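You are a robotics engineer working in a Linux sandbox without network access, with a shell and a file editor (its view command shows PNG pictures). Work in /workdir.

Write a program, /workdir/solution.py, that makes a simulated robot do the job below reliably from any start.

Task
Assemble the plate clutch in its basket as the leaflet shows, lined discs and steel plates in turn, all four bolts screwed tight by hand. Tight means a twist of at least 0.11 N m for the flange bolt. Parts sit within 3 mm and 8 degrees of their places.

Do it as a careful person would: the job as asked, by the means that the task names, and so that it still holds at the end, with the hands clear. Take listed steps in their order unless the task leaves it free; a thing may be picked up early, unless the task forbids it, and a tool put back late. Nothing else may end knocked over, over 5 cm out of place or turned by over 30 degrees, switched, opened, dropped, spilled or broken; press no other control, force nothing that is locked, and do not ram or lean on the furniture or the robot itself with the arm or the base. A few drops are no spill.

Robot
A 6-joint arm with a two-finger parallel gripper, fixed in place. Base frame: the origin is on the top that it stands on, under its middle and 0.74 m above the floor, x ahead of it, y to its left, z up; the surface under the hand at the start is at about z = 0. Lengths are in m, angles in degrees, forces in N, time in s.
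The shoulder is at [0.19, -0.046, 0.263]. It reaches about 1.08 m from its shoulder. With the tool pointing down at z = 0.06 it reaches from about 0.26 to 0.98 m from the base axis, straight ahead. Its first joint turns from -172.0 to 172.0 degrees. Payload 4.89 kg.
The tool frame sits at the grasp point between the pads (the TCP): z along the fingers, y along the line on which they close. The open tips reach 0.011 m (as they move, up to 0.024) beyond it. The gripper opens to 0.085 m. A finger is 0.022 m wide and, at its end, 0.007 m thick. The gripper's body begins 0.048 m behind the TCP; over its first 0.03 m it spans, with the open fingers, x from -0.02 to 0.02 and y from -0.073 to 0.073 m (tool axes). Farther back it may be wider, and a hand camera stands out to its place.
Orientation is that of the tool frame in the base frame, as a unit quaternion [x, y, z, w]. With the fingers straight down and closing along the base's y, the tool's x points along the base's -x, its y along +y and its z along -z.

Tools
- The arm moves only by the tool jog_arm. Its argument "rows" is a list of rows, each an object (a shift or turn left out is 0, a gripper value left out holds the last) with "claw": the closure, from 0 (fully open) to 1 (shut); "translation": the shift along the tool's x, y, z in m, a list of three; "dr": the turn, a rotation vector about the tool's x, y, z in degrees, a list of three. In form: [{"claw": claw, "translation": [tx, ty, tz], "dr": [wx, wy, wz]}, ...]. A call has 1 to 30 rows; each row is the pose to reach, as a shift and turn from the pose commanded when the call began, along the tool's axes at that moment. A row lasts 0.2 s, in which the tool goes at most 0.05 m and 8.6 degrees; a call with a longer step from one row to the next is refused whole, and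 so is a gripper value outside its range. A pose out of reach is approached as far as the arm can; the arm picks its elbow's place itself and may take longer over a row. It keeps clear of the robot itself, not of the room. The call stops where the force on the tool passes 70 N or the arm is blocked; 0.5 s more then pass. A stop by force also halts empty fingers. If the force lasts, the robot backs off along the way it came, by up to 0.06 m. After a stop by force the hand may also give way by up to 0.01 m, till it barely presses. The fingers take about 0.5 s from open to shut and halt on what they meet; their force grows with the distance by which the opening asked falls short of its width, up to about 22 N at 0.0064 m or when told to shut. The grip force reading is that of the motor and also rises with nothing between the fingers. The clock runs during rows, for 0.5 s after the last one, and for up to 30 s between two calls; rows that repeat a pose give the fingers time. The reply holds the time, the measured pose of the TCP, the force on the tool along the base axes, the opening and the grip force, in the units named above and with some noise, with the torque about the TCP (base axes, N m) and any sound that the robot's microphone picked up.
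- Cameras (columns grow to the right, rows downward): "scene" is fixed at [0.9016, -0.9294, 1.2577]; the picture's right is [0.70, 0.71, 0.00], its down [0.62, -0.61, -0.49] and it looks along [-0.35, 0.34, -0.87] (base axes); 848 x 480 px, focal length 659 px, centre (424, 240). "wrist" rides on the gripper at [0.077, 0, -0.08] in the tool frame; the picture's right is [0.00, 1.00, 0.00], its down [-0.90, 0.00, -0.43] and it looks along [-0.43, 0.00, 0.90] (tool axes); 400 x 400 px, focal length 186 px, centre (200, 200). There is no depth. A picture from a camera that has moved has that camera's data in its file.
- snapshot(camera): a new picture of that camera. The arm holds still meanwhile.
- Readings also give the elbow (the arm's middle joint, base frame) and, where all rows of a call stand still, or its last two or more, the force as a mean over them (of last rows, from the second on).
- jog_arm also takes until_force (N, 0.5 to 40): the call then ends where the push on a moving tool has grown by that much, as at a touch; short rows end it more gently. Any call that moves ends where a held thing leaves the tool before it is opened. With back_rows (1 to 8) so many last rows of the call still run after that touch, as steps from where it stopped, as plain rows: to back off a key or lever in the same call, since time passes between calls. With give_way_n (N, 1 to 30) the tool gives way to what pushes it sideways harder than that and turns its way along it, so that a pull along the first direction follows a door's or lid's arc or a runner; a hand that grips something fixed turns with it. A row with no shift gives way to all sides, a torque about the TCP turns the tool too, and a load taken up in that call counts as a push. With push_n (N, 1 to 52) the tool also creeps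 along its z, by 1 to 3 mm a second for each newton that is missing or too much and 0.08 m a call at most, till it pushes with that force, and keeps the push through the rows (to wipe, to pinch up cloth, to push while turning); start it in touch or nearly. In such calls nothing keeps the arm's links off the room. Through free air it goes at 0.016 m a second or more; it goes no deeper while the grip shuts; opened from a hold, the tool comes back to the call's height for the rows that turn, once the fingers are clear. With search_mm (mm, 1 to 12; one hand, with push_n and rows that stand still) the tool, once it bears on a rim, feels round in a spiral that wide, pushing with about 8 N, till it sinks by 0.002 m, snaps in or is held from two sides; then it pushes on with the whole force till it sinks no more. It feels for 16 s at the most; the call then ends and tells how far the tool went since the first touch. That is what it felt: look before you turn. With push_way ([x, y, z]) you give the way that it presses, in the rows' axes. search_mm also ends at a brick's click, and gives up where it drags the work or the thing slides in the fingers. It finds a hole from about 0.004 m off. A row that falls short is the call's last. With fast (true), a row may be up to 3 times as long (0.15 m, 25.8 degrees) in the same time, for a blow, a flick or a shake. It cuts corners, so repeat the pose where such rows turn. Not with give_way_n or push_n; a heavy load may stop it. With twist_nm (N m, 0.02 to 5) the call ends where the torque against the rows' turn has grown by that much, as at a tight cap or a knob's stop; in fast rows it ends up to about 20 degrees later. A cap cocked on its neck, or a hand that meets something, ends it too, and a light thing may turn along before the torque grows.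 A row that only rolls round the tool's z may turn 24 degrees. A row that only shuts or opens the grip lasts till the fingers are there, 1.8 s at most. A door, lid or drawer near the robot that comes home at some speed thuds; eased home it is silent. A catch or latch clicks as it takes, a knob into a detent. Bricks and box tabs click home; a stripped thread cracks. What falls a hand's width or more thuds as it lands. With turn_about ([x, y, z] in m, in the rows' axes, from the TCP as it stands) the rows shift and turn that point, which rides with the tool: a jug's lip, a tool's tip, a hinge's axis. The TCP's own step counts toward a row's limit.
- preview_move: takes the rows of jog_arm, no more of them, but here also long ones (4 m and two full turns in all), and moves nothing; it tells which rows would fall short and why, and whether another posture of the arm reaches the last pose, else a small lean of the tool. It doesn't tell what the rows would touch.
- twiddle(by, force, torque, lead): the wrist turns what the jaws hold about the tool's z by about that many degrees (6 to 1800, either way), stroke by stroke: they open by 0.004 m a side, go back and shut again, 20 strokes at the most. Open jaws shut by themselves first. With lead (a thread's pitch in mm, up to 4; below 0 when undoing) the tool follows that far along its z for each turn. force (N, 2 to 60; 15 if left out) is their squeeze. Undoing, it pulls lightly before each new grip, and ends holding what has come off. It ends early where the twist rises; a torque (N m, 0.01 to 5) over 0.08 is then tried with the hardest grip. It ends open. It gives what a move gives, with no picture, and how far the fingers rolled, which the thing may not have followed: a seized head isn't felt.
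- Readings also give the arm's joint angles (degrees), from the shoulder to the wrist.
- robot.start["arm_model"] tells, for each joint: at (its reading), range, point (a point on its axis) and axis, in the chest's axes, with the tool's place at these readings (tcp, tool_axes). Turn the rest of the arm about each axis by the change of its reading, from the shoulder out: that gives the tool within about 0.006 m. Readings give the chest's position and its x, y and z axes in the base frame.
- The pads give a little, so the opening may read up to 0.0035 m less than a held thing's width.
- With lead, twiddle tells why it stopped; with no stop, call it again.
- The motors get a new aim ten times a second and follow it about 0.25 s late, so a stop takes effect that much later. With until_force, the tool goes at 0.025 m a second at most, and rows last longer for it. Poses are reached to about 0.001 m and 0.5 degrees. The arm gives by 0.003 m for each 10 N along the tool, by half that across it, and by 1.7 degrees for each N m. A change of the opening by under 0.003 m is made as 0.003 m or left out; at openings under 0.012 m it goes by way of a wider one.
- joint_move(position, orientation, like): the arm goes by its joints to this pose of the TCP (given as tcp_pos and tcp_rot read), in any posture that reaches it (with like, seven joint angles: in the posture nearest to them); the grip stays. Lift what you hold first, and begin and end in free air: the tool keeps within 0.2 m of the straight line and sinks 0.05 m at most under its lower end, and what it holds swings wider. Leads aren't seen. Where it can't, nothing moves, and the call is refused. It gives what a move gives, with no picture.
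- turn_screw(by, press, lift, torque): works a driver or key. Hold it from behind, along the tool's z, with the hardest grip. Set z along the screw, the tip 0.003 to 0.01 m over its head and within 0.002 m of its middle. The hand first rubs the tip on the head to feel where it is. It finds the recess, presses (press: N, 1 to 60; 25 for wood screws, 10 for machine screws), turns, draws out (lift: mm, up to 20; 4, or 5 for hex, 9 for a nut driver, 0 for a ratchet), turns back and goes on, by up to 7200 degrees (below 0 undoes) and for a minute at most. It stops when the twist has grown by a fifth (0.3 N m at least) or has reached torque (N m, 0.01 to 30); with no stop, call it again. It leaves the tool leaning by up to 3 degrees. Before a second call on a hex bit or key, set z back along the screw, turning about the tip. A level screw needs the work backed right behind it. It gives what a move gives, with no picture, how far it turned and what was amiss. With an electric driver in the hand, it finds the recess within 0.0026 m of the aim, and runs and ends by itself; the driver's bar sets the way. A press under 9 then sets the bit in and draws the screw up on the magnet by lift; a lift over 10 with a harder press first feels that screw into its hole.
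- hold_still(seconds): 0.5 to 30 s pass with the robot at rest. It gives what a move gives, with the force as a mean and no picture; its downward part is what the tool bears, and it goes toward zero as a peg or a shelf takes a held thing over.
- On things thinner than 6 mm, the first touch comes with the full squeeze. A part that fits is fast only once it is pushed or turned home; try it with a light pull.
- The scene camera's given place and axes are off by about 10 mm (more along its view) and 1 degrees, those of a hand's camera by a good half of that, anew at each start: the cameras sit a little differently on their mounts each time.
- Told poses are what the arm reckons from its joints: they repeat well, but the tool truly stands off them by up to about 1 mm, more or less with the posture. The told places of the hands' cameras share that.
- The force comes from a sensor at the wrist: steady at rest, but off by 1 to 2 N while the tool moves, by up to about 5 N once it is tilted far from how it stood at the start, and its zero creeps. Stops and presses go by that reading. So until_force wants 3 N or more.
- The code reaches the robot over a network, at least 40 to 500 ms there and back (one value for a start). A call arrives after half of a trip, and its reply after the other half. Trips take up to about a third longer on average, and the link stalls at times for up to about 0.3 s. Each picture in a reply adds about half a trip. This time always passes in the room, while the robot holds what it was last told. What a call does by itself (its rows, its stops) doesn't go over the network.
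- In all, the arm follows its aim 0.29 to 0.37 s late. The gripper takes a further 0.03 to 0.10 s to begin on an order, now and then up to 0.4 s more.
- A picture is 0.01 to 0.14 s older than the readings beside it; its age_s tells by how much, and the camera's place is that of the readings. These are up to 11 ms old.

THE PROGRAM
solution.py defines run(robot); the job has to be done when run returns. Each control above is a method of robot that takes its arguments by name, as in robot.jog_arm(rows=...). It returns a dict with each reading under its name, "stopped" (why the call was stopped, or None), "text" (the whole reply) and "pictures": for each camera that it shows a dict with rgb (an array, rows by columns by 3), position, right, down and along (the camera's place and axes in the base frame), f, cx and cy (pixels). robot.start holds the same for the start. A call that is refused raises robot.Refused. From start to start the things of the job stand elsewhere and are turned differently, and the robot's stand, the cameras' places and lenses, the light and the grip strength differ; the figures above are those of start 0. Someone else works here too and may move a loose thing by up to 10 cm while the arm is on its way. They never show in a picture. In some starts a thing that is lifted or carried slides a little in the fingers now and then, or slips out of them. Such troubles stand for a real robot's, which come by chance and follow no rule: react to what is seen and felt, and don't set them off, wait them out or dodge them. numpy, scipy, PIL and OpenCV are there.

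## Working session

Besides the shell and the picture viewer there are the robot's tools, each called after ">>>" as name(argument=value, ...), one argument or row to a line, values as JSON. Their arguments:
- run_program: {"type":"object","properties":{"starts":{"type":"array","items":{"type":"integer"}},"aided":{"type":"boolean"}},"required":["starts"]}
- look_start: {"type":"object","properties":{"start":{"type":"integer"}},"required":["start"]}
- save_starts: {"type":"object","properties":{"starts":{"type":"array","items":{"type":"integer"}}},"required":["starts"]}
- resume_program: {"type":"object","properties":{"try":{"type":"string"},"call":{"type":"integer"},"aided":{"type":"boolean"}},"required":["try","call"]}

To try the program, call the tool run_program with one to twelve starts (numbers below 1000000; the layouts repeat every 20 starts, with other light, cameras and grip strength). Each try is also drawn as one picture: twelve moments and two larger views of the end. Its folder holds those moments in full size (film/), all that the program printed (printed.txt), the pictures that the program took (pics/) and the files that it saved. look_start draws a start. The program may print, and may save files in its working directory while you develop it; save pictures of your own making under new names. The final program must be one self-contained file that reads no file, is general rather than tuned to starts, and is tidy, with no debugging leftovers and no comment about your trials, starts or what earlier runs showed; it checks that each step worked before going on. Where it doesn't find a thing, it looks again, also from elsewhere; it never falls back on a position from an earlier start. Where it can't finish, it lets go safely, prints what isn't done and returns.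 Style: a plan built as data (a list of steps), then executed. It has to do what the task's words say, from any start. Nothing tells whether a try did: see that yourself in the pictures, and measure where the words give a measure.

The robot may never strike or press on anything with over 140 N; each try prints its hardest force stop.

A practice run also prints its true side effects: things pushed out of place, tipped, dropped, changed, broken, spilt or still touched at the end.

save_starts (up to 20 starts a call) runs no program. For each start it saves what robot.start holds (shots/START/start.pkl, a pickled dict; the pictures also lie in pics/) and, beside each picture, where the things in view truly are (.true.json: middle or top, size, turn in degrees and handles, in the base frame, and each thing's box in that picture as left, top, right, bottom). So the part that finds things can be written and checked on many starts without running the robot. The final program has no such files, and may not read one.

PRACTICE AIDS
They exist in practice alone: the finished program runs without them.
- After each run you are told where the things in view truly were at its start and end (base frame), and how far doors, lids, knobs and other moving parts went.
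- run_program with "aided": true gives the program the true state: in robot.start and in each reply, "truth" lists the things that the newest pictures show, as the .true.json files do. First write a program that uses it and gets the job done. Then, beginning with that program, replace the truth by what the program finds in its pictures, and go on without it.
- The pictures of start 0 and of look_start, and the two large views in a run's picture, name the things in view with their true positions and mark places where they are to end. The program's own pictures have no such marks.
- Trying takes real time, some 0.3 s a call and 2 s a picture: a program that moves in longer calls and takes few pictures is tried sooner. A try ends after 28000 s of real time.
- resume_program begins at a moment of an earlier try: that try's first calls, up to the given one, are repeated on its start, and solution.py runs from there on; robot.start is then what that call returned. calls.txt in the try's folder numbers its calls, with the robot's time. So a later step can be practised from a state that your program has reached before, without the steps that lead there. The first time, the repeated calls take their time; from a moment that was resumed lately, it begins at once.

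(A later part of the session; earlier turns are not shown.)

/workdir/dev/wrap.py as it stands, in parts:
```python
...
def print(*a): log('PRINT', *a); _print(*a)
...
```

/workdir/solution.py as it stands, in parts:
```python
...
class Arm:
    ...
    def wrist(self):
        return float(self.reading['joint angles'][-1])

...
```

>>> run_program(
  starts=[245,251,253,243,250,254,256,258,240,242],
  aided=false,
)

```text
start 245: the program ran to its end; ended at 1027 s after 593 calls; force stops 0; side effects: none; picture: runs/058_start245/film.png
truly, at the start (base frame, m): centre washer middle [0.547, -0.38, 0.021], turned 90.0 degrees; splined centre middle [0.517, -0.485, 0.032], turned 90.0 degrees; lined disc middle [0.337, -0.626, 0.026], turned 90.0 degrees; toothed steel plate middle [0.337, -0.204, 0.025], turned 90.0 degrees; lined disc middle [0.337, -0.77, 0.026], turned 90.0 degrees; toothed steel plate middle [0.337, -0.06, 0.025], turned 90.0 degrees; lined disc middle [0.507, -0.626, 0.026], turned 90.0 degrees; toothed steel plate middle [0.507, -0.204, 0.025], turned 90.0 degrees; lined disc middle [0.507, -0.77, 0.026], turned 90.0 degrees; push piece middle [0.547, -0.31, 0.032], turned 90.0 degrees; spring cover middle [0.507, -0.06, 0.027], turned 90.0 degrees; blue spring middle [0.424, -0.525, 0.027], turned 90.0 degrees; blue spring middle [0.468, -0.339, 0.027], turned -160.0 degrees; blue spring middle [0.49, -0.385, 0.027], turned -64.0 degrees; blue spring middle [0.28, -0.525, 0.027], turned 90.0 degrees; flange bolt middle [0.444, -0.305, 0.026], turned 90.0 degrees
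truly, at the end (base frame, m): lined disc middle [0.347, -0.415, 0.062], turned 44.0 degrees; lined disc middle [0.347, -0.415, 0.067], turned 44.0 degrees; push piece middle [0.346, -0.415, 0.073], turned 91.0 degrees; spring cover middle [0.346, -0.416, 0.073], turned 89.0 degrees; blue spring middle [0.365, -0.397, 0.075], turned -137.0 degrees; blue spring middle [0.327, -0.396, 0.075], turned 58.0 degrees; flange bolt middle [0.365, -0.435, 0.088], turned 46.0 degrees; flange bolt middle [0.366, -0.397, 0.088], turned 48.0 degrees; flange bolt middle [0.328, -0.396, 0.088], turned 55.0 degrees; flange bolt middle [0.327, -0.434, 0.088], turned 47.0 degrees; plate clutch leaflet middle [0.118, -0.446, 0.133], turned 95.0 degrees; basket on its holder middle [0.347, -0.415, 0.046], turned 90.0 degrees; plate clutch board middle [0.422, -0.415, 0.014], turned 90.0 degrees
spring cover: the part slipped out of the fingers
spring 3: the part slipped out of the fingers
A bolt is tightened with 0.35 N m.
A bolt is tightened with 0.36 N m.
A bolt is tightened with 0.36 N m.
A bolt is tightened with 0.36 N m.
The clutch is assembled.

start 251: the program ran to its end; ended at 1188 s after 608 calls; force stops 0; side effects: none; picture: runs/058_start251/film.png
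truly, at the start (base frame, m): centre washer middle [0.547, -0.33, 0.021], turned 90.0 degrees; splined centre middle [0.517, -0.435, 0.032], turned 90.0 degrees; lined disc middle [0.337, -0.576, 0.026], turned 90.0 degrees; toothed steel plate middle [0.337, -0.154, 0.025], turned 90.0 degrees; lined disc middle [0.337, -0.72, 0.026], turned 90.0 degrees; toothed steel plate middle [0.337, -0.01, 0.025], turned 90.0 degrees; lined disc middle [0.507, -0.576, 0.026], turned 90.0 degrees; toothed steel plate middle [0.507, -0.154, 0.025], turned 90.0 degrees; lined disc middle [0.507, -0.72, 0.026], turned 90.0 degrees; push piece middle [0.486, -0.285, 0.03], turned -81.0 degrees; spring cover middle [0.507, -0.01, 0.027], turned 90.0 degrees; blue spring middle [0.424, -0.475, 0.027], turned 90.0 degrees; blue spring middle [0.378, -0.461, 0.027], turned 23.0 degrees; blue spring middle [0.343, -0.483, 0.027], turned -25.0 degrees; blue spring middle [0.28, -0.475, 0.027], turned 90.0 degrees; flange bolt middle [0.444, -0.255, 0.026], turned 90.0 degrees
truly, at the end (base frame, m): lined disc middle [0.346, -0.366, 0.067], turned 44.0 degrees; push piece middle [0.346, -0.366, 0.073], turned -81.0 degrees; spring cover middle [0.346, -0.366, 0.073], turned 86.0 degrees; flange bolt middle [0.366, -0.348, 0.088], turned 60.0 degrees; flange bolt middle [0.326, -0.384, 0.088], turned 59.0 degrees; flange bolt middle [0.328, -0.346, 0.088], turned 103.0 degrees; flange bolt middle [0.364, -0.386, 0.088], turned -50.0 degrees; plate clutch leaflet middle [0.143, -0.396, 0.133], turned 88.0 degrees; basket on its holder middle [0.346, -0.366, 0.046], turned 90.0 degrees; plate clutch board middle [0.421, -0.365, 0.014], turned 90.0 degrees
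A bolt is tightened with 0.21 N m.
A bolt is tightened with 0.23 N m.
A bolt is tightened with 0.23 N m.
A bolt is tightened with 0.23 N m.
The clutch is assembled.

start 253: the program ran to its end; ended at 941 s after 537 calls; force stops 0; side effects: none; picture: runs/058_start253/film.png
truly, at the start (base frame, m): centre washer middle [0.547, -0.33, 0.021], turned 90.0 degrees; splined centre middle [0.517, -0.435, 0.032], turned 90.0 degrees; lined disc middle [0.337, -0.576, 0.026], turned 90.0 degrees; toothed steel plate middle [0.337, -0.154, 0.025], turned 90.0 degrees; lined disc middle [0.337, -0.72, 0.026], turned 90.0 degrees; toothed steel plate middle [0.337, -0.01, 0.025], turned 90.0 degrees; lined disc middle [0.507, -0.576, 0.026], turned 90.0 degrees; toothed steel plate middle [0.507, -0.154, 0.025], turned 90.0 degrees; lined disc middle [0.507, -0.72, 0.026], turned 90.0 degrees; push piece middle [0.511, -0.269, 0.03], turned -61.0 degrees; spring cover middle [0.507, -0.01, 0.027], turned 90.0 degrees; blue spring middle [0.424, -0.475, 0.027], turned 90.0 degrees; blue spring middle [0.376, -0.475, 0.027], turned 90.0 degrees; blue spring middle [0.341, -0.475, 0.027], turned 81.0 degrees; blue spring middle [0.28, -0.475, 0.027], turned 90.0 degrees; flange bolt middle [0.452, -0.312, 0.022], turned -9.0 degrees
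truly, at the end (base frame, m): lined disc middle [0.346, -0.365, 0.067], turned 90.0 degrees; push piece middle [0.346, -0.365, 0.073], turned -61.0 degrees; spring cover middle [0.346, -0.366, 0.073], turned 90.0 degrees; flange bolt middle [0.327, -0.384, 0.088], turned -116.0 degrees; flange bolt middle [0.365, -0.384, 0.088], turned 53.0 degrees; flange bolt middle [0.327, -0.346, 0.088], turned 28.0 degrees; flange bolt middle [0.366, -0.346, 0.088], turned 59.0 degrees; basket on its holder middle [0.347, -0.365, 0.046], turned 90.0 degrees; plate clutch leaflet middle [0.107, -0.446, 0.133], turned 84.0 degrees; plate clutch board middle [0.422, -0.365, 0.014], turned 90.0 degrees
A bolt is tightened with 0.26 N m.
A bolt is tightened with 0.28 N m.
A bolt is tightened with 0.27 N m.
A bolt is tightened with 0.24 N m.
The clutch is assembled.

start 243: the program ran to its end; ended at 969 s after 544 calls; force stops 0; side effects: none; picture: runs/058_start243/film.png
truly, at the start (base frame, m): centre washer middle [0.497, -0.38, 0.021], turned 90.0 degrees; splined centre middle [0.467, -0.485, 0.032], turned 90.0 degrees; lined disc middle [0.287, -0.626, 0.026], turned 90.0 degrees; toothed steel plate middle [0.287, -0.204, 0.025], turned 90.0 degrees; lined disc middle [0.287, -0.77, 0.026], turned 90.0 degrees; toothed steel plate middle [0.287, -0.06, 0.025], turned 90.0 degrees; lined disc middle [0.457, -0.626, 0.026], turned 90.0 degrees; toothed steel plate middle [0.457, -0.204, 0.025], turned 90.0 degrees; lined disc middle [0.457, -0.77, 0.026], turned 90.0 degrees; push piece middle [0.45, -0.323, 0.03], turned -86.0 degrees; spring cover middle [0.457, -0.06, 0.027], turned 90.0 degrees; blue spring middle [0.374, -0.525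, 0.027], turned 90.0 degrees; blue spring middle [0.414, -0.346, 0.027], turned 90.0 degrees; blue spring middle [0.278, -0.525, 0.027], turned 90.0 degrees; blue spring middle [0.341, -0.533, 0.027], turned -45.0 degrees; flange bolt middle [0.403, -0.381, 0.022], turned 26.0 degrees
truly, at the end (base frame, m): lined disc middle [0.297, -0.415, 0.067], turned 45.0 degrees; push piece middle [0.297, -0.415, 0.073], turned -85.0 degrees; spring cover middle [0.297, -0.415, 0.073], turned 89.0 degrees; flange bolt middle [0.277, -0.435, 0.088], turned -103.0 degrees; flange bolt middle [0.315, -0.435, 0.088], turned 65.0 degrees; flange bolt middle [0.316, -0.397, 0.088], turned 111.0 degrees; flange bolt middle [0.278, -0.396, 0.088], turned 98.0 degrees; basket on its holder middle [0.297, -0.416, 0.046], turned 90.0 degrees; plate clutch leaflet middle [0.043, -0.487, 0.133], turned 97.0 degrees; plate clutch board middle [0.372, -0.415, 0.014], turned 90.0 degrees
A bolt is tightened with 0.16 N m.
A bolt is tightened with 0.20 N m.
A bolt is tightened with 0.17 N m.
A bolt is tightened with 0.18 N m.
The clutch is assembled.

start 250: the program ran to its end; ended at 1161 s after 614 calls; force stops 0; side effects: none; picture: runs/058_start250/film.png
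truly, at the start (base frame, m): centre washer middle [0.497, -0.38, 0.021], turned 90.0 degrees; splined centre middle [0.467, -0.485, 0.032], turned 90.0 degrees; lined disc middle [0.287, -0.626, 0.026], turned 90.0 degrees; toothed steel plate middle [0.287, -0.204, 0.025], turned 90.0 degrees; lined disc middle [0.287, -0.77, 0.026], turned 90.0 degrees; toothed steel plate middle [0.287, -0.06, 0.025], turned 90.0 degrees; lined disc middle [0.457, -0.626, 0.026], turned 90.0 degrees; toothed steel plate middle [0.457, -0.204, 0.025], turned 90.0 degrees; lined disc middle [0.457, -0.77, 0.026], turned 90.0 degrees; push piece middle [0.443, -0.332, 0.03], turned -21.0 degrees; spring cover middle [0.457, -0.06, 0.027], turned 90.0 degrees; blue spring middle [0.427, -0.391, 0.027], turned 122.0 degrees; blue spring middle [0.566, -0.397, 0.008], turned -89.0 degrees; blue spring middle [0.297, -0.535, 0.027], turned -133.0 degrees; blue spring middle [0.355, -0.518, 0.027], turned 142.0 degrees; flange bolt middle [0.394, -0.305, 0.026], turned 90.0 degrees
truly, at the end (base frame, m): lined disc middle [0.295, -0.415, 0.067], turned 44.0 degrees; push piece middle [0.295, -0.415, 0.073], turned -22.0 degrees; spring cover middle [0.295, -0.415, 0.073], turned 87.0 degrees; flange bolt middle [0.274, -0.433, 0.088], turned 43.0 degrees; flange bolt middle [0.277, -0.395, 0.088], turned 45.0 degrees; flange bolt middle [0.315, -0.397, 0.088], turned -35.0 degrees; flange bolt middle [0.312, -0.435, 0.088], turned -131.0 degrees; basket on its holder middle [0.295, -0.415, 0.046], turned 90.0 degrees; plate clutch leaflet middle [0.044, -0.487, 0.133], turned 96.0 degrees; plate clutch board middle [0.371, -0.415, 0.014], turned 90.0 degrees
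A bolt is tightened with 0.36 N m.
A bolt is tightened with 0.38 N m.
A bolt is tightened with 0.39 N m.
A bolt is tightened with 0.42 N m.
The clutch is assembled.

start 254: the program ran to its end; ended at 985 s after 545 calls; force stops 0; side effects: none; picture: runs/058_start254/film.png
truly, at the start (base frame, m): centre washer middle [0.447, -0.38, 0.021], turned 90.0 degrees; splined centre middle [0.417, -0.485, 0.032], turned 90.0 degrees; lined disc middle [0.237, -0.626, 0.026], turned 90.0 degrees; toothed steel plate middle [0.237, -0.204, 0.025], turned 90.0 degrees; lined disc middle [0.237, -0.77, 0.026], turned 90.0 degrees; toothed steel plate middle [0.237, -0.06, 0.025], turned 90.0 degrees; lined disc middle [0.407, -0.626, 0.026], turned 90.0 degrees; toothed steel plate middle [0.407, -0.204, 0.025], turned 90.0 degrees; lined disc middle [0.407, -0.77, 0.026], turned 90.0 degrees; push piece middle [0.447, -0.31, 0.032], turned 90.0 degrees; spring cover middle [0.407, -0.06, 0.027], turned 90.0 degrees; blue spring middle [0.324, -0.525, 0.027], turned 90.0 degrees; blue spring middle [0.397, -0.33, 0.027], turned -45.0 degrees; blue spring middle [0.255, -0.522, 0.027], turned 105.0 degrees; blue spring middle [0.375, -0.394, 0.027], turned -110.0 degrees; flange bolt middle [0.344, -0.305, 0.026], turned 90.0 degrees
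truly, at the end (base frame, m): lined disc middle [0.246, -0.415, 0.067], turned 45.0 degrees; push piece middle [0.245, -0.415, 0.073], turned 91.0 degrees; spring cover middle [0.245, -0.415, 0.073], turned 90.0 degrees; flange bolt middle [0.264, -0.434, 0.088], turned 42.0 degrees; flange bolt middle [0.264, -0.396, 0.088], turned 44.0 degrees; flange bolt middle [0.226, -0.396, 0.088], turned 96.0 degrees; flange bolt middle [0.226, -0.434, 0.088], turned 44.0 degrees; plate clutch leaflet middle [0.026, -0.466, 0.133], turned 93.0 degrees; basket on its holder middle [0.246, -0.415, 0.046], turned 90.0 degrees; plate clutch board middle [0.321, -0.415, 0.014], turned 90.0 degrees
A bolt is tightened with 0.39 N m.
A bolt is tightened with 0.39 N m.
A bolt is tightened with 0.41 N m.
A bolt is tightened with 0.37 N m.
The clutch is assembled.

start 256: the program ran to its end; ended at 1304 s after 678 calls; force stops 0; side effects: none; picture: runs/058_start256/film.png
truly, at the start (base frame, m): centre washer middle [0.547, -0.33, 0.021], turned 90.0 degrees; splined centre middle [0.517, -0.435, 0.032], turned 90.0 degrees; lined disc middle [0.337, -0.576, 0.026], turned 90.0 degrees; toothed steel plate middle [0.337, -0.154, 0.025], turned 90.0 degrees; lined disc middle [0.337, -0.72, 0.026], turned 90.0 degrees; toothed steel plate middle [0.337, -0.01, 0.025], turned 90.0 degrees; lined disc middle [0.507, -0.576, 0.026], turned 90.0 degrees; toothed steel plate middle [0.507, -0.154, 0.025], turned 90.0 degrees; lined disc middle [0.507, -0.72, 0.026], turned 90.0 degrees; push piece middle [0.535, -0.286, 0.03], turned -165.0 degrees; spring cover middle [0.507, -0.01, 0.027], turned 90.0 degrees; blue spring middle [0.395, -0.481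, 0.027], turned -102.0 degrees; blue spring middle [0.485, -0.343, 0.027], turned 171.0 degrees; blue spring middle [0.447, -0.346, 0.027], turned 165.0 degrees; blue spring middle [0.28, -0.475, 0.027], turned 90.0 degrees; flange bolt middle [0.495, -0.306, 0.022], turned -44.0 degrees
truly, at the end (base frame, m): lined disc middle [0.347, -0.366, 0.067], turned 44.0 degrees; push piece middle [0.347, -0.366, 0.073], turned 120.0 degrees; spring cover middle [0.347, -0.366, 0.073], turned 89.0 degrees; flange bolt middle [0.327, -0.385, 0.088], turned -62.0 degrees; flange bolt middle [0.366, -0.347, 0.088], turned 51.0 degrees; flange bolt middle [0.328, -0.346, 0.088], turned 95.0 degrees; flange bolt middle [0.365, -0.385, 0.088], turned 66.0 degrees; plate clutch leaflet middle [0.113, -0.374, 0.133], turned 88.0 degrees; basket on its holder middle [0.347, -0.366, 0.046], turned 90.0 degrees; plate clutch board middle [0.422, -0.366, 0.014], turned 90.0 degrees
A bolt is tightened with 0.30 N m.
A bolt is tightened with 0.32 N m.
A bolt is tightened with 0.27 N m.
flange bolt 4: the fingers met something on the way to the flange bolt
A bolt is tightened with 0.31 N m.
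The clutch is assembled.

start 258: the program ran to its end; ended at 1155 s after 657 calls; force stops 0; side effects: none; picture: runs/058_start258/film.png
truly, at the start (base frame, m): centre washer middle [0.547, -0.33, 0.021], turned 90.0 degrees; splined centre middle [0.517, -0.435, 0.032], turned 90.0 degrees; lined disc middle [0.337, -0.576, 0.026], turned 90.0 degrees; toothed steel plate middle [0.337, -0.154, 0.025], turned 90.0 degrees; lined disc middle [0.337, -0.72, 0.026], turned 90.0 degrees; toothed steel plate middle [0.337, -0.01, 0.025], turned 90.0 degrees; lined disc middle [0.507, -0.576, 0.026], turned 90.0 degrees; toothed steel plate middle [0.507, -0.154, 0.025], turned 90.0 degrees; lined disc middle [0.507, -0.72, 0.026], turned 90.0 degrees; push piece middle [0.516, -0.283, 0.03], turned 80.0 degrees; spring cover middle [0.507, -0.01, 0.027], turned 90.0 degrees; blue spring middle [0.473, -0.334, 0.027], turned 88.0 degrees; blue spring middle [0.376, -0.475, 0.027], turned 90.0 degrees; blue spring middle [0.328, -0.475, 0.027], turned 90.0 degrees; blue spring middle [0.28, -0.475, 0.027], turned 90.0 degrees; flange bolt middle [0.444, -0.255, 0.026], turned 90.0 degrees
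truly, at the end (base frame, m): lined disc middle [0.346, -0.366, 0.067], turned 45.0 degrees; push piece middle [0.346, -0.366, 0.073], turned -9.0 degrees; spring cover middle [0.346, -0.366, 0.073], turned 90.0 degrees; flange bolt middle [0.366, -0.347, 0.088], turned 44.0 degrees; flange bolt middle [0.327, -0.385, 0.088], turned 45.0 degrees; flange bolt middle [0.328, -0.347, 0.088], turned 95.0 degrees; flange bolt middle [0.366, -0.385, 0.088], turned -62.0 degrees; plate clutch leaflet middle [0.131, -0.359, 0.133], turned 91.0 degrees; basket on its holder middle [0.347, -0.366, 0.046], turned 90.0 degrees; plate clutch board middle [0.422, -0.365, 0.014], turned 90.0 degrees
lined disc 2: the lined disc is not to be seen on the fingers
lined disc 3: the lined disc is not to be seen on the fingers
A bolt is tightened with 0.36 N m.
A bolt is tightened with 0.34 N m.
A bolt is tightened with 0.37 N m.
A bolt is tightened with 0.34 N m.
The clutch is assembled.

start 240: the program ran to its end; ended at 1026 s after 550 calls; force stops 0; side effects: none; picture: runs/058_start240/film.png
truly, at the start (base frame, m): centre washer middle [0.547, -0.33, 0.021], turned 90.0 degrees; splined centre middle [0.517, -0.435, 0.032], turned 90.0 degrees; lined disc middle [0.337, -0.576, 0.026], turned 90.0 degrees; toothed steel plate middle [0.337, -0.154, 0.025], turned 90.0 degrees; lined disc middle [0.337, -0.72, 0.026], turned 90.0 degrees; toothed steel plate middle [0.337, -0.01, 0.025], turned 90.0 degrees; lined disc middle [0.507, -0.576, 0.026], turned 90.0 degrees; toothed steel plate middle [0.507, -0.154, 0.025], turned 90.0 degrees; lined disc middle [0.507, -0.72, 0.026], turned 90.0 degrees; push piece middle [0.591, -0.274, 0.03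], turned -41.0 degrees; spring cover middle [0.507, -0.01, 0.027], turned 90.0 degrees; blue spring middle [0.424, -0.475, 0.027], turned 90.0 degrees; blue spring middle [0.376, -0.475, 0.027], turned 90.0 degrees; blue spring middle [0.328, -0.475, 0.027], turned 90.0 degrees; blue spring middle [0.262, -0.474, 0.027], turned -6.0 degrees; flange bolt middle [0.466, -0.286, 0.022], turned -96.0 degrees
truly, at the end (base frame, m): lined disc middle [0.346, -0.366, 0.067], turned 90.0 degrees; push piece middle [0.346, -0.365, 0.073], turned -39.0 degrees; spring cover middle [0.346, -0.366, 0.073], turned 89.0 degrees; flange bolt middle [0.326, -0.384, 0.088], turned -62.0 degrees; flange bolt middle [0.364, -0.385, 0.088], turned 49.0 degrees; flange bolt middle [0.327, -0.346, 0.088], turned 22.0 degrees; flange bolt middle [0.365, -0.347, 0.088], turned 52.0 degrees; plate clutch leaflet middle [0.112, -0.443, 0.133], turned 88.0 degrees; basket on its holder middle [0.346, -0.365, 0.046], turned 90.0 degrees; plate clutch board middle [0.421, -0.365, 0.014], turned 90.0 degrees
A bolt is tightened with 0.31 N m.
A bolt is tightened with 0.29 N m.
A bolt is tightened with 0.35 N m.
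A bolt is tightened with 0.31 N m.
The clutch is assembled.

start 242: the program ran to its end; ended at 1251 s after 637 calls; force stops 0; side effects: none; picture: runs/058_start242/film.png
truly, at the start (base frame, m): centre washer middle [0.497, -0.38, 0.021], turned 90.0 degrees; splined centre middle [0.467, -0.485, 0.032], turned 90.0 degrees; lined disc middle [0.287, -0.626, 0.026], turned 90.0 degrees; toothed steel plate middle [0.287, -0.204, 0.025], turned 90.0 degrees; lined disc middle [0.287, -0.77, 0.026], turned 90.0 degrees; toothed steel plate middle [0.287, -0.06, 0.025], turned 90.0 degrees; lined disc middle [0.457, -0.626, 0.026], turned 90.0 degrees; toothed steel plate middle [0.457, -0.204, 0.025], turned 90.0 degrees; lined disc middle [0.457, -0.77, 0.026], turned 90.0 degrees; push piece middle [0.448, -0.365, 0.03], turned 19.0 degrees; spring cover middle [0.457, -0.06, 0.027], turned 90.0 degrees; blue spring middle [0.374, -0.525, 0.027], turned 90.0 degrees; blue spring middle [0.326, -0.525, 0.027], turned 90.0 degrees; blue spring middle [0.278, -0.525, 0.027], turned 90.0 degrees; blue spring middle [0.23, -0.525, 0.027], turned 90.0 degrees; flange bolt middle [0.439, -0.307, 0.022], turned -168.0 degrees
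truly, at the end (base frame, m): lined disc middle [0.297, -0.415, 0.067], turned 134.0 degrees; push piece middle [0.296, -0.416, 0.073], turned 19.0 degrees; spring cover middle [0.296, -0.415, 0.073], turned 89.0 degrees; flange bolt middle [0.316, -0.397, 0.088], turned -93.0 degrees; flange bolt middle [0.315, -0.435, 0.088], turned -100.0 degrees; flange bolt middle [0.278, -0.396, 0.088], turned 52.0 degrees; flange bolt middle [0.277, -0.434, 0.088], turned 46.0 degrees; plate clutch leaflet middle [0.05, -0.474, 0.133], turned 85.0 degrees; basket on its holder middle [0.297, -0.415, 0.046], turned 90.0 degrees; plate clutch board middle [0.372, -0.415, 0.014], turned 90.0 degrees
A bolt is tightened with 0.36 N m.
A bolt is tightened with 0.39 N m.
A bolt is tightened with 0.39 N m.
A bolt is tightened with 0.38 N m.
The clutch is assembled.
```

```bash
cd /workdir && ls runs/058_start245 runs/058_start245/film && for s in 245 256 258; do echo == $s; cat runs/058_start$s/printed.txt; done
```

```text
runs/058_start245:
calls.txt
film
film.png
pics
printed.txt
solution.py

runs/058_start245/film:
00_0s.png
01_46s.png
02_85s.png
03_124s.png
04_174s.png
05_247s.png
06_342s.png
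07_480s.png
08_660s.png
09_776s.png
10_909s.png
11_1027s.png
== 245
spring cover: the part slipped out of the fingers
spring 3: the part slipped out of the fingers
A bolt is tightened with 0.35 N m.
A bolt is tightened with 0.36 N m.
A bolt is tightened with 0.36 N m.
A bolt is tightened with 0.36 N m.
The clutch is assembled.
== 256
A bolt is tightened with 0.30 N m.
A bolt is tightened with 0.32 N m.
A bolt is tightened with 0.27 N m.
flange bolt 4: the fingers met something on the way to the flange bolt
A bolt is tightened with 0.31 N m.
The clutch is assembled.
== 258
lined disc 2: the lined disc is not to be seen on the fingers
lined disc 3: the lined disc is not to be seen on the fingers
A bolt is tightened with 0.36 N m.
A bolt is tightened with 0.34 N m.
A bolt is tightened with 0.37 N m.
A bolt is tightened with 0.34 N m.
The clutch is assembled.
```

View /workdir/runs/058_start245/film.png

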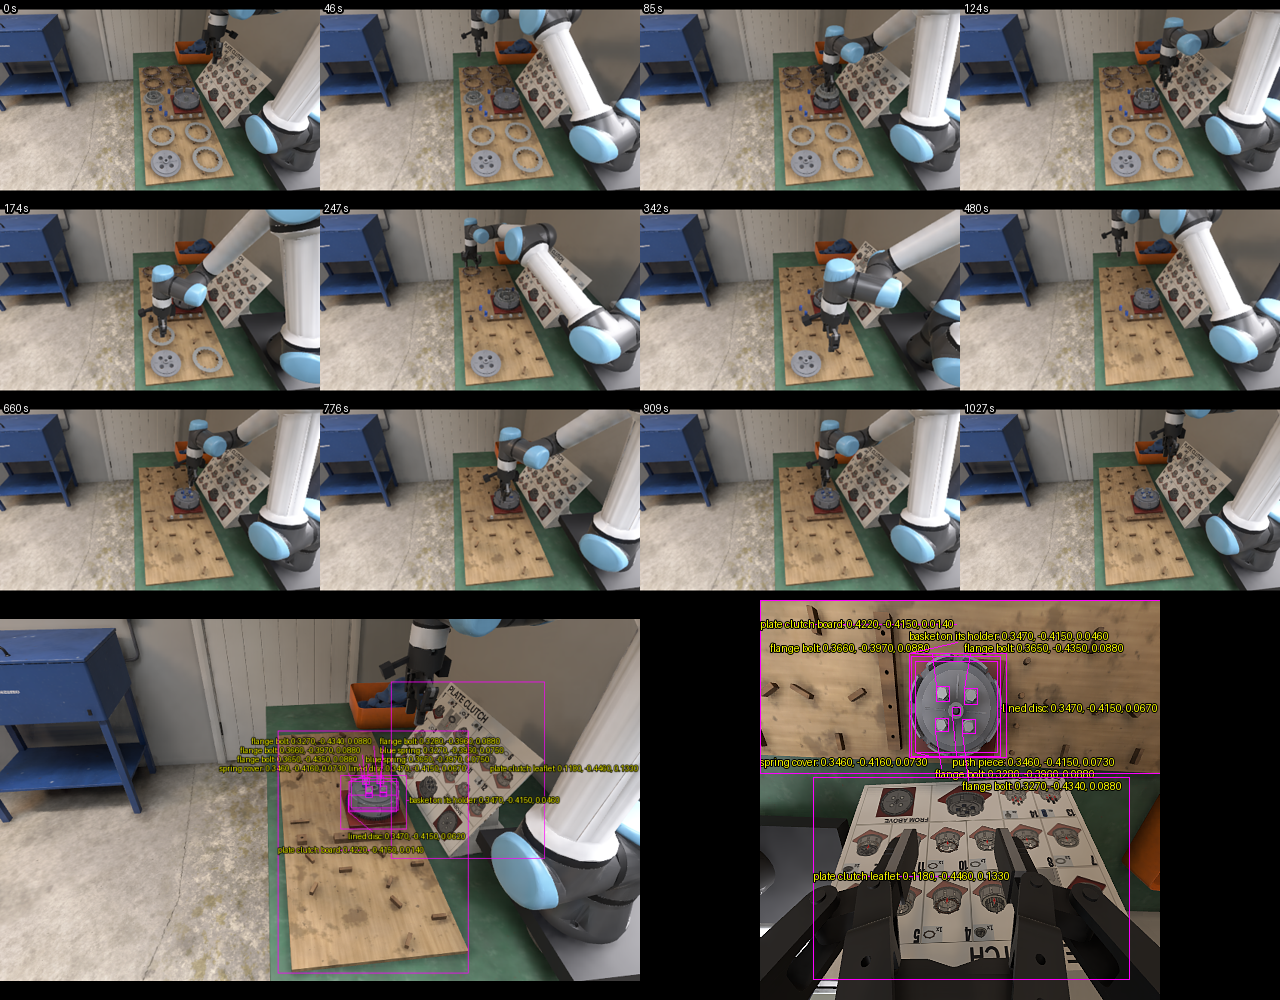

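View /workdir/runs/058_start258/film.png

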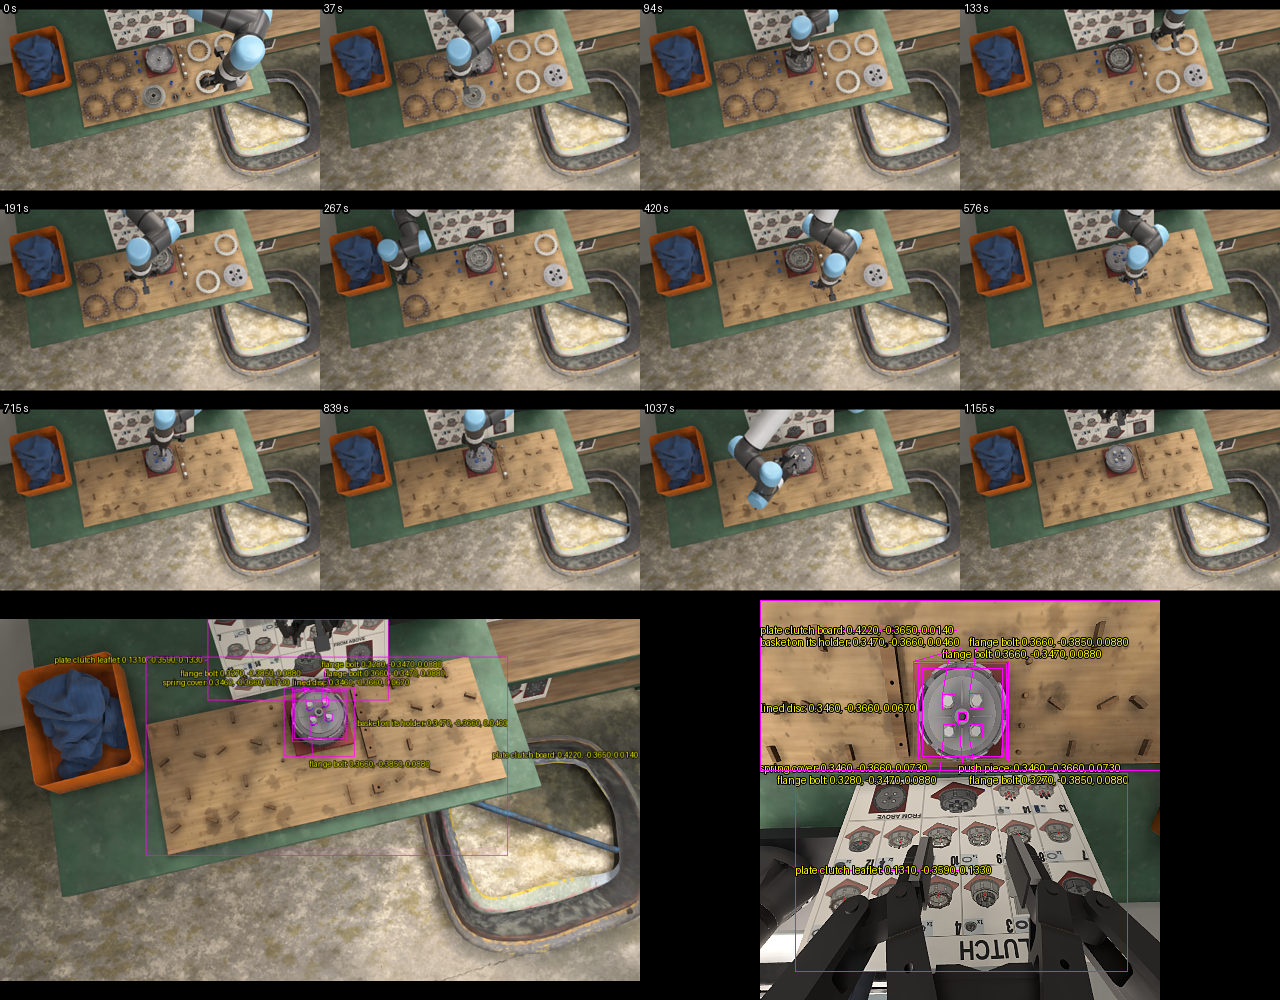

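```bash
cd /workdir && python - <<'E'
from PIL import Image, ImageDraw
import glob
tiles=[]
for s in [245,251,253,243,250,254,256,258,240,242]:
    ps=sorted(glob.glob(f'runs/058_start{s}/pics/*wrist.png'))
    im=Image.open(ps[-1]).convert('RGB').crop((60,0,360,220)).resize((390,286),Image.LANCZOS)
    ImageDraw.Draw(im).text((4,4),f'{s} {ps[-1].split("/")[-1]}',fill=(255,255,0))
    tiles.append(im)
M=Image.new('RGB',(390*4,286*3))
for i,t in enumerate(tiles): M.paste(t,(390*(i%4),286*(i//4)))
M.save('dev/ends_058.png')
E
cmp solution.py runs/058_start245/solution.py && echo same; awk 'length>120' solution.py | wc -l; grep -n -i "trial\|start [0-9]\|earlier run\|debug\|TODO\|tried\|practice\|\.save\|imwrite" solution.py; python -m pyflakes solution.py 2>&1 | head; cat src/h_plan.py
```

```text
same
0
667:    """Something did not go as planned; the step may be tried again."""
1195:        views, tried = list(hidden), []
1200:                     if within(point) and all(apart(point, other) > 0.012 for other in tried)
1205:            tried.append(point)
python3.13: No module named pyflakes
# ---------------------------------------------------------------- the plan

@dataclass(frozen=True)
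class Step:
    name: str
    action: object
    check: object
    part: object = None
    height: float = 0.0     # of the part's middle when it is home
    count: int = 1          # how many parts of its kind are home after the step


PLAN = [
    Step('find the basket', Job.find_bench, Job.bench_is_known),
    Step('centre washer', Job.fit_flat, Job.washer_is_home, WASHER, 0.047),
    Step('splined centre', Job.fit_flat, Job.flat_is_home, CENTRE, 0.068),
    *[Step(f'{part.name} {1 + k // 2}', Job.fit_flat, Job.flat_is_home, part, 0.0535 + 0.0023 * k, 1 + k // 2)
      for k, part in enumerate([DISC, PLATE] * 3 + [DISC])],
    Step('push piece', Job.fit_push_piece, Job.push_piece_is_home, PUSH_PIECE, 0.073),
    Step('spring cover', Job.fit_flat, Job.flat_is_home, COVER, 0.073),
    *[Step(f'spring {1 + k}', Job.fit_spring, Job.spring_is_home, SPRING, 0.076, 1 + k) for k in range(4)],
    *[Step(f'flange bolt {1 + k}', Job.fit_bolt, Job.bolt_is_tight, BOLT, 0.088, 1 + k) for k in range(4)],
]
ATTEMPTS = 15


def perform(job, step, troubles):
    """Tries a step until its check is passed. Returns whether it was."""
    def attempt(action, *arguments):
        try:
            return action(job, *arguments)
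        except troubles as trouble:
            print(f'{step.name}: {trouble}')
            with suppress(*troubles):
                job.recover(trouble)

    for _ in range(ATTEMPTS):
        attempt(step.action, step)
        if job.held is None and attempt(step.check, step):
            return True
    return False


def run(robot):
    job, troubles = Job(robot), (Trouble, robot.Refused)
    left = list(PLAN)
    while left and perform(job, left[0], troubles):
        left.pop(0)
    try:
        job.stand_clear()
    except troubles as trouble:
        print(f'standing clear: {trouble}')
    print('Not done: ' + ', '.join(step.name for step in left) if left else 'The clutch is assembled.')
```

View /workdir/dev/ends_058.png

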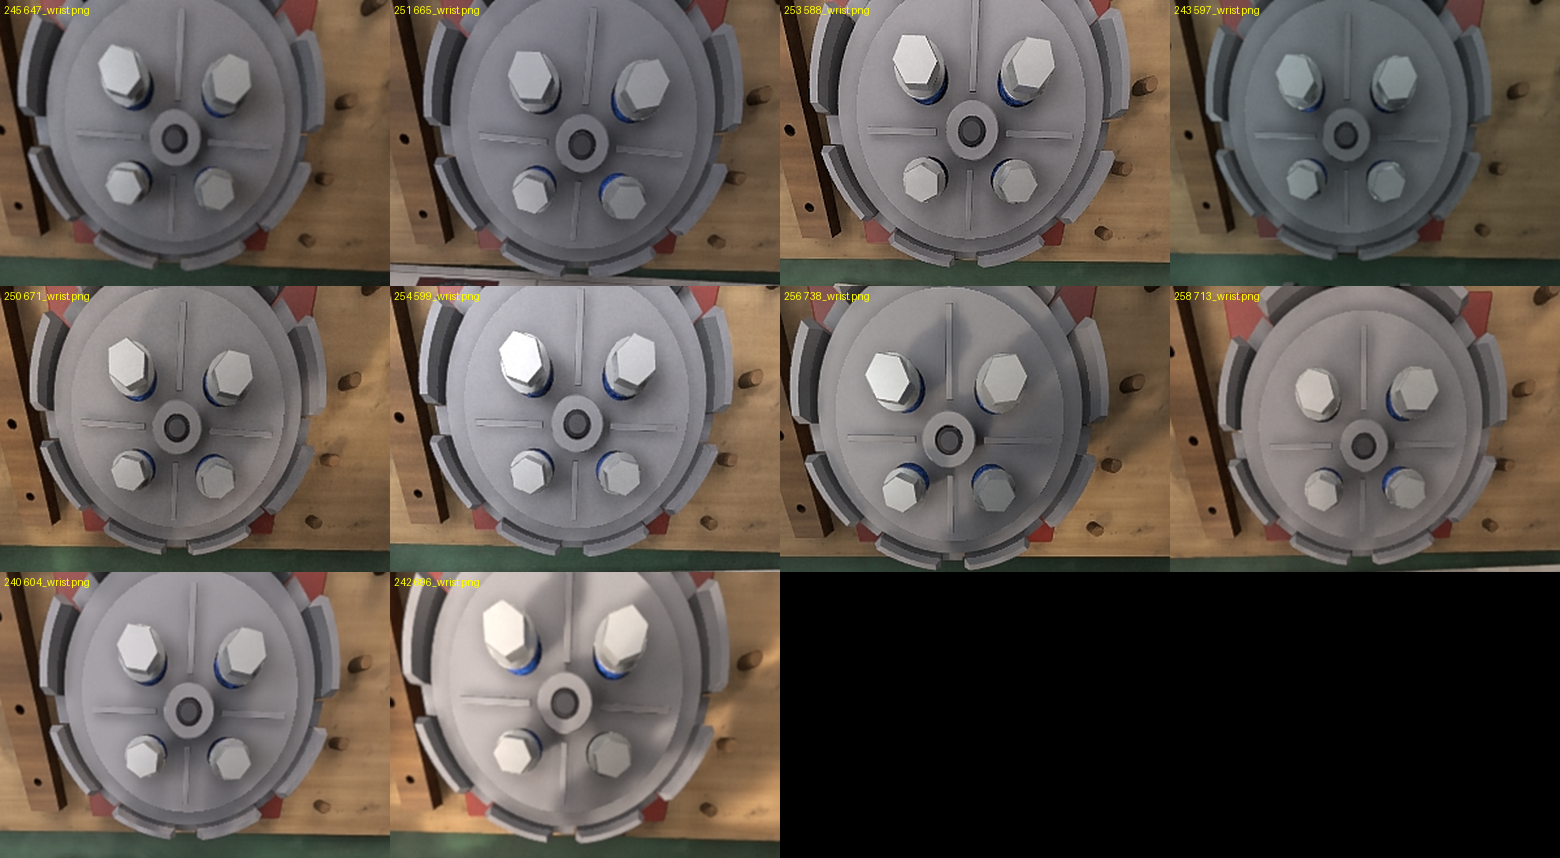

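```bash
cd /workdir && head -5 runs/058_start258/calls.txt && grep -il "thud" runs/058_*/calls.txt; grep -n -i "thud\|left the\|leaves\|slip" runs/058_*/calls.txt | cut -c1-220 | head -20; sed -n 95,215p runs/058_start258/calls.txt | cut -c1-110; grep -n "not to be seen on the fingers" -B28 -A6 solution.py | head -90
```

```text
1 0.9 s jog_arm
2 4.5 s jog_arm
3 6.2 s jog_arm
4 6.3 s snapshot
5 8.5 s jog_arm
95 142.8 s jog_arm
96 144.1 s jog_arm
97 146.0 s jog_arm
98 146.2 s snapshot
99 146.4 s preview_move
100 147.3 s jog_arm
101 150.8 s jog_arm
102 151.0 s snapshot
103 152.0 s jog_arm
104 154.3 s jog_arm
105 155.8 s jog_arm
106 157.7 s jog_arm
107 157.8 s preview_move
108 160.6 s jog_arm
109 160.7 s snapshot
110 164.6 s jog_arm
111 167.0 s jog_arm
112 168.5 s jog_arm
113 170.2 s jog_arm
114 173.3 s jog_arm
115 173.4 s snapshot
116 174.4 s jog_arm
117 177.0 s jog_arm
118 177.1 s snapshot
119 179.3 s jog_arm
120 179.4 s snapshot
121 181.6 s jog_arm
122 181.7 s snapshot
123 183.9 s jog_arm
124 184.0 s snapshot
125 186.0 s jog_arm
126 186.1 s snapshot
127 188.3 s jog_arm
128 188.4 s snapshot
129 190.6 s jog_arm
130 190.7 s snapshot
131 192.9 s jog_arm
132 193.0 s snapshot
133 198.5 s preview_move
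134 201.0 s jog_arm
135 201.2 s snapshot
136 203.6 s jog_arm
137 204.9 s jog_arm
138 206.9 s jog_arm
139 207.2 s preview_move
140 209.9 s jog_arm
141 210.1 s snapshot
142 211.4 s jog_arm
143 213.9 s jog_arm
144 214.9 s jog_arm
145 216.4 s jog_arm
146 217.7 s jog_arm
147 219.6 s jog_arm
148 219.7 s snapshot
149 220.0 s preview_move
150 220.9 s jog_arm
151 224.5 s jog_arm
152 224.6 s snapshot
153 226.8 s jog_arm
154 228.1 s jog_arm
155 229.6 s jog_arm
156 231.5 s jog_arm
157 231.7 s preview_move
158 234.4 s jog_arm
159 234.5 s snapshot
160 235.8 s jog_arm
161 237.9 s jog_arm
162 239.8 s jog_arm
163 241.4 s jog_arm
164 242.7 s jog_arm
165 244.6 s jog_arm
166 244.7 s snapshot
167 245.0 s preview_move
168 245.9 s jog_arm
169 249.6 s jog_arm
170 249.8 s snapshot
171 250.8 s jog_arm
172 252.9 s jog_arm
173 254.2 s jog_arm
174 256.1 s jog_arm
175 256.3 s preview_move
176 259.4 s jog_arm
177 259.5 s snapshot
178 263.9 s jog_arm
179 264.8 s jog_arm
180 267.2 s jog_arm
181 268.8 s jog_arm
182 270.5 s jog_arm
183 274.0 s jog_arm
184 274.1 s snapshot
185 275.3 s jog_arm
186 277.8 s jog_arm
187 277.9 s snapshot
188 280.1 s jog_arm
189 280.2 s snapshot
190 282.4 s jog_arm
191 282.5 s snapshot
192 284.7 s jog_arm
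193 284.8 s snapshot
194 286.8 s jog_arm
195 286.9 s snapshot
196 289.1 s jog_arm
197 289.2 s snapshot
198 291.4 s jog_arm
199 291.5 s snapshot
200 293.7 s jog_arm
201 293.8 s snapshot
202 300.8 s preview_move
203 303.6 s jog_arm
204 303.7 s snapshot
205 306.1 s jog_arm
206 312.1 s jog_arm
207 314.0 s jog_arm
208 314.1 s preview_move
209 317.2 s jog_arm
210 317.4 s snapshot
211 318.7 s jog_arm
212 321.0 s jog_arm
213 321.9 s jog_arm
214 323.4 s jog_arm
215 324.8 s jog_arm
1635-
1636-    def abandon(self):
1637-        """Ends a doubtful hold. Unless the fingers are shut on nothing, they let go where they took the part."""
1638-        arm, held = self.arm, self.held
1639-        self.held, self.stale = None, True
1640-        if arm.width > 0.003 and np.linalg.norm(arm.tool.place - held.taken.place) > 0.005:
1641-            arm.travel(held.taken.shifted(HOVER * UP))
1642-            arm.lower(held.taken, 0.005, 3.0)
1643-        arm.let_go(held.hold.after)
1644-
1645-    def measure_held(self):
1646-        """Measures how a flat part sits in the fingers, which hide what shows the turn of the centre."""
1647-        held, tool, view = self.held, self.arm.tool, self.eyes.snap()
1648-        part, turning = held.part, () if held.part is CENTRE else held.part.turning
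1649-        guesses = [tool * Frame(held.frame.place, Rot.from_euler('y', swing, degrees=True) * held.frame.axes)
1650-                   for swing in ((0, 12, -12, 24, -24, 36, -36) if part is WASHER else (0, 3.5, -3.5))]
1651-        pose = max((scan(part, guess.pose, [view], 0.003, 0.001, part.turns(4.5 * len(turning), 1.5),
1652-                         np.arange(-0.004, 0.0091, 0.001)) for guess in guesses), key=lambda found: found[1])[0]
1653-        tilted = fit(part, pose, [view], (X, Y, Z, PITCH, ROLL) + turning)
1654-        if part is WASHER:      # so small that one view tells its height and slant less well than the grasp does
1655-            kept = fit(part, scan(part, guesses[0].pose, [view], 0.002, 0.001)[0], [view], (X, Y))
1656-            pose = plainer(part, kept, tilted, [view], 0.1)
1657-        else:
1658-            pose = plainer(part, fit(part, pose * [1, 1, 1, 1, 0, 0], [view], (X, Y, Z) + turning), tilted, [view])
1659-        if score(part, pose, [view])[0] > 0.4:
1660-            held.frame = tool.inv() * Frame.of(pose)
1661-        elif part in RINGS:
1662-            self.abandon()
1663:            raise Trouble(f'the {part.name} is not to be seen on the fingers')
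1664-
1665-    def carrying(self, poses):
1666-        """The options of holding the part at these poses. A level hand comes best from the side away from the arm."""
1667-        for pose, awkward in poses:
1668-            frame = Frame.of(pose) * self.held.frame.inv()
1669-            wrist = bearing(frame.axes.apply(-UP))
```

```bash
cd /workdir && ls runs/058_start258/pics | grep png | sed -n 28,75p | tr '\n' ' '; echo; python - <<'E'
import json,glob
from PIL import Image, ImageDraw
ps=sorted(glob.glob('runs/058_start258/pics/*wrist.png'))
sel=[p for p in ps if 115<=int(p.split('/')[-1][:3])<=235]
print(len(sel))
sel=sel[:30]
M=Image.new('RGB',(260*6,260*5))
for i,p in enumerate(sel):
    im=Image.open(p).convert('RGB').resize((260,260))
    ImageDraw.Draw(im).text((4,4),p.split('/')[-1],fill=(255,255,0))
    M.paste(im,(260*(i%6),260*(i//6)))
M.save('dev/m258.png')
E
```

```text
124_wrist.png 132_wrist.png 139_wrist.png 142_wrist.png 145_wrist.png 147_wrist.png 149_wrist.png 151_wrist.png 153_wrist.png 156_wrist.png 158_wrist.png 162_wrist.png 168_wrist.png 176_wrist.png 180_wrist.png 188_wrist.png 196_wrist.png 200_wrist.png 208_wrist.png 216_wrist.png 219_wrist.png 221_wrist.png 224_wrist.png 226_wrist.png 228_wrist.png 230_wrist.png 232_wrist.png 234_wrist.png 238_wrist.png 245_wrist.png 252_wrist.png 256_wrist.png 269_wrist.png 273_wrist.png 280_wrist.png 288_wrist.png 292_wrist.png 300_wrist.png 307_wrist.png 309_wrist.png 311_wrist.png 313_wrist.png 317_wrist.png 335_wrist.png 339_wrist.png 348_wrist.png 355_wrist.png 360_wrist.png 
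29
```

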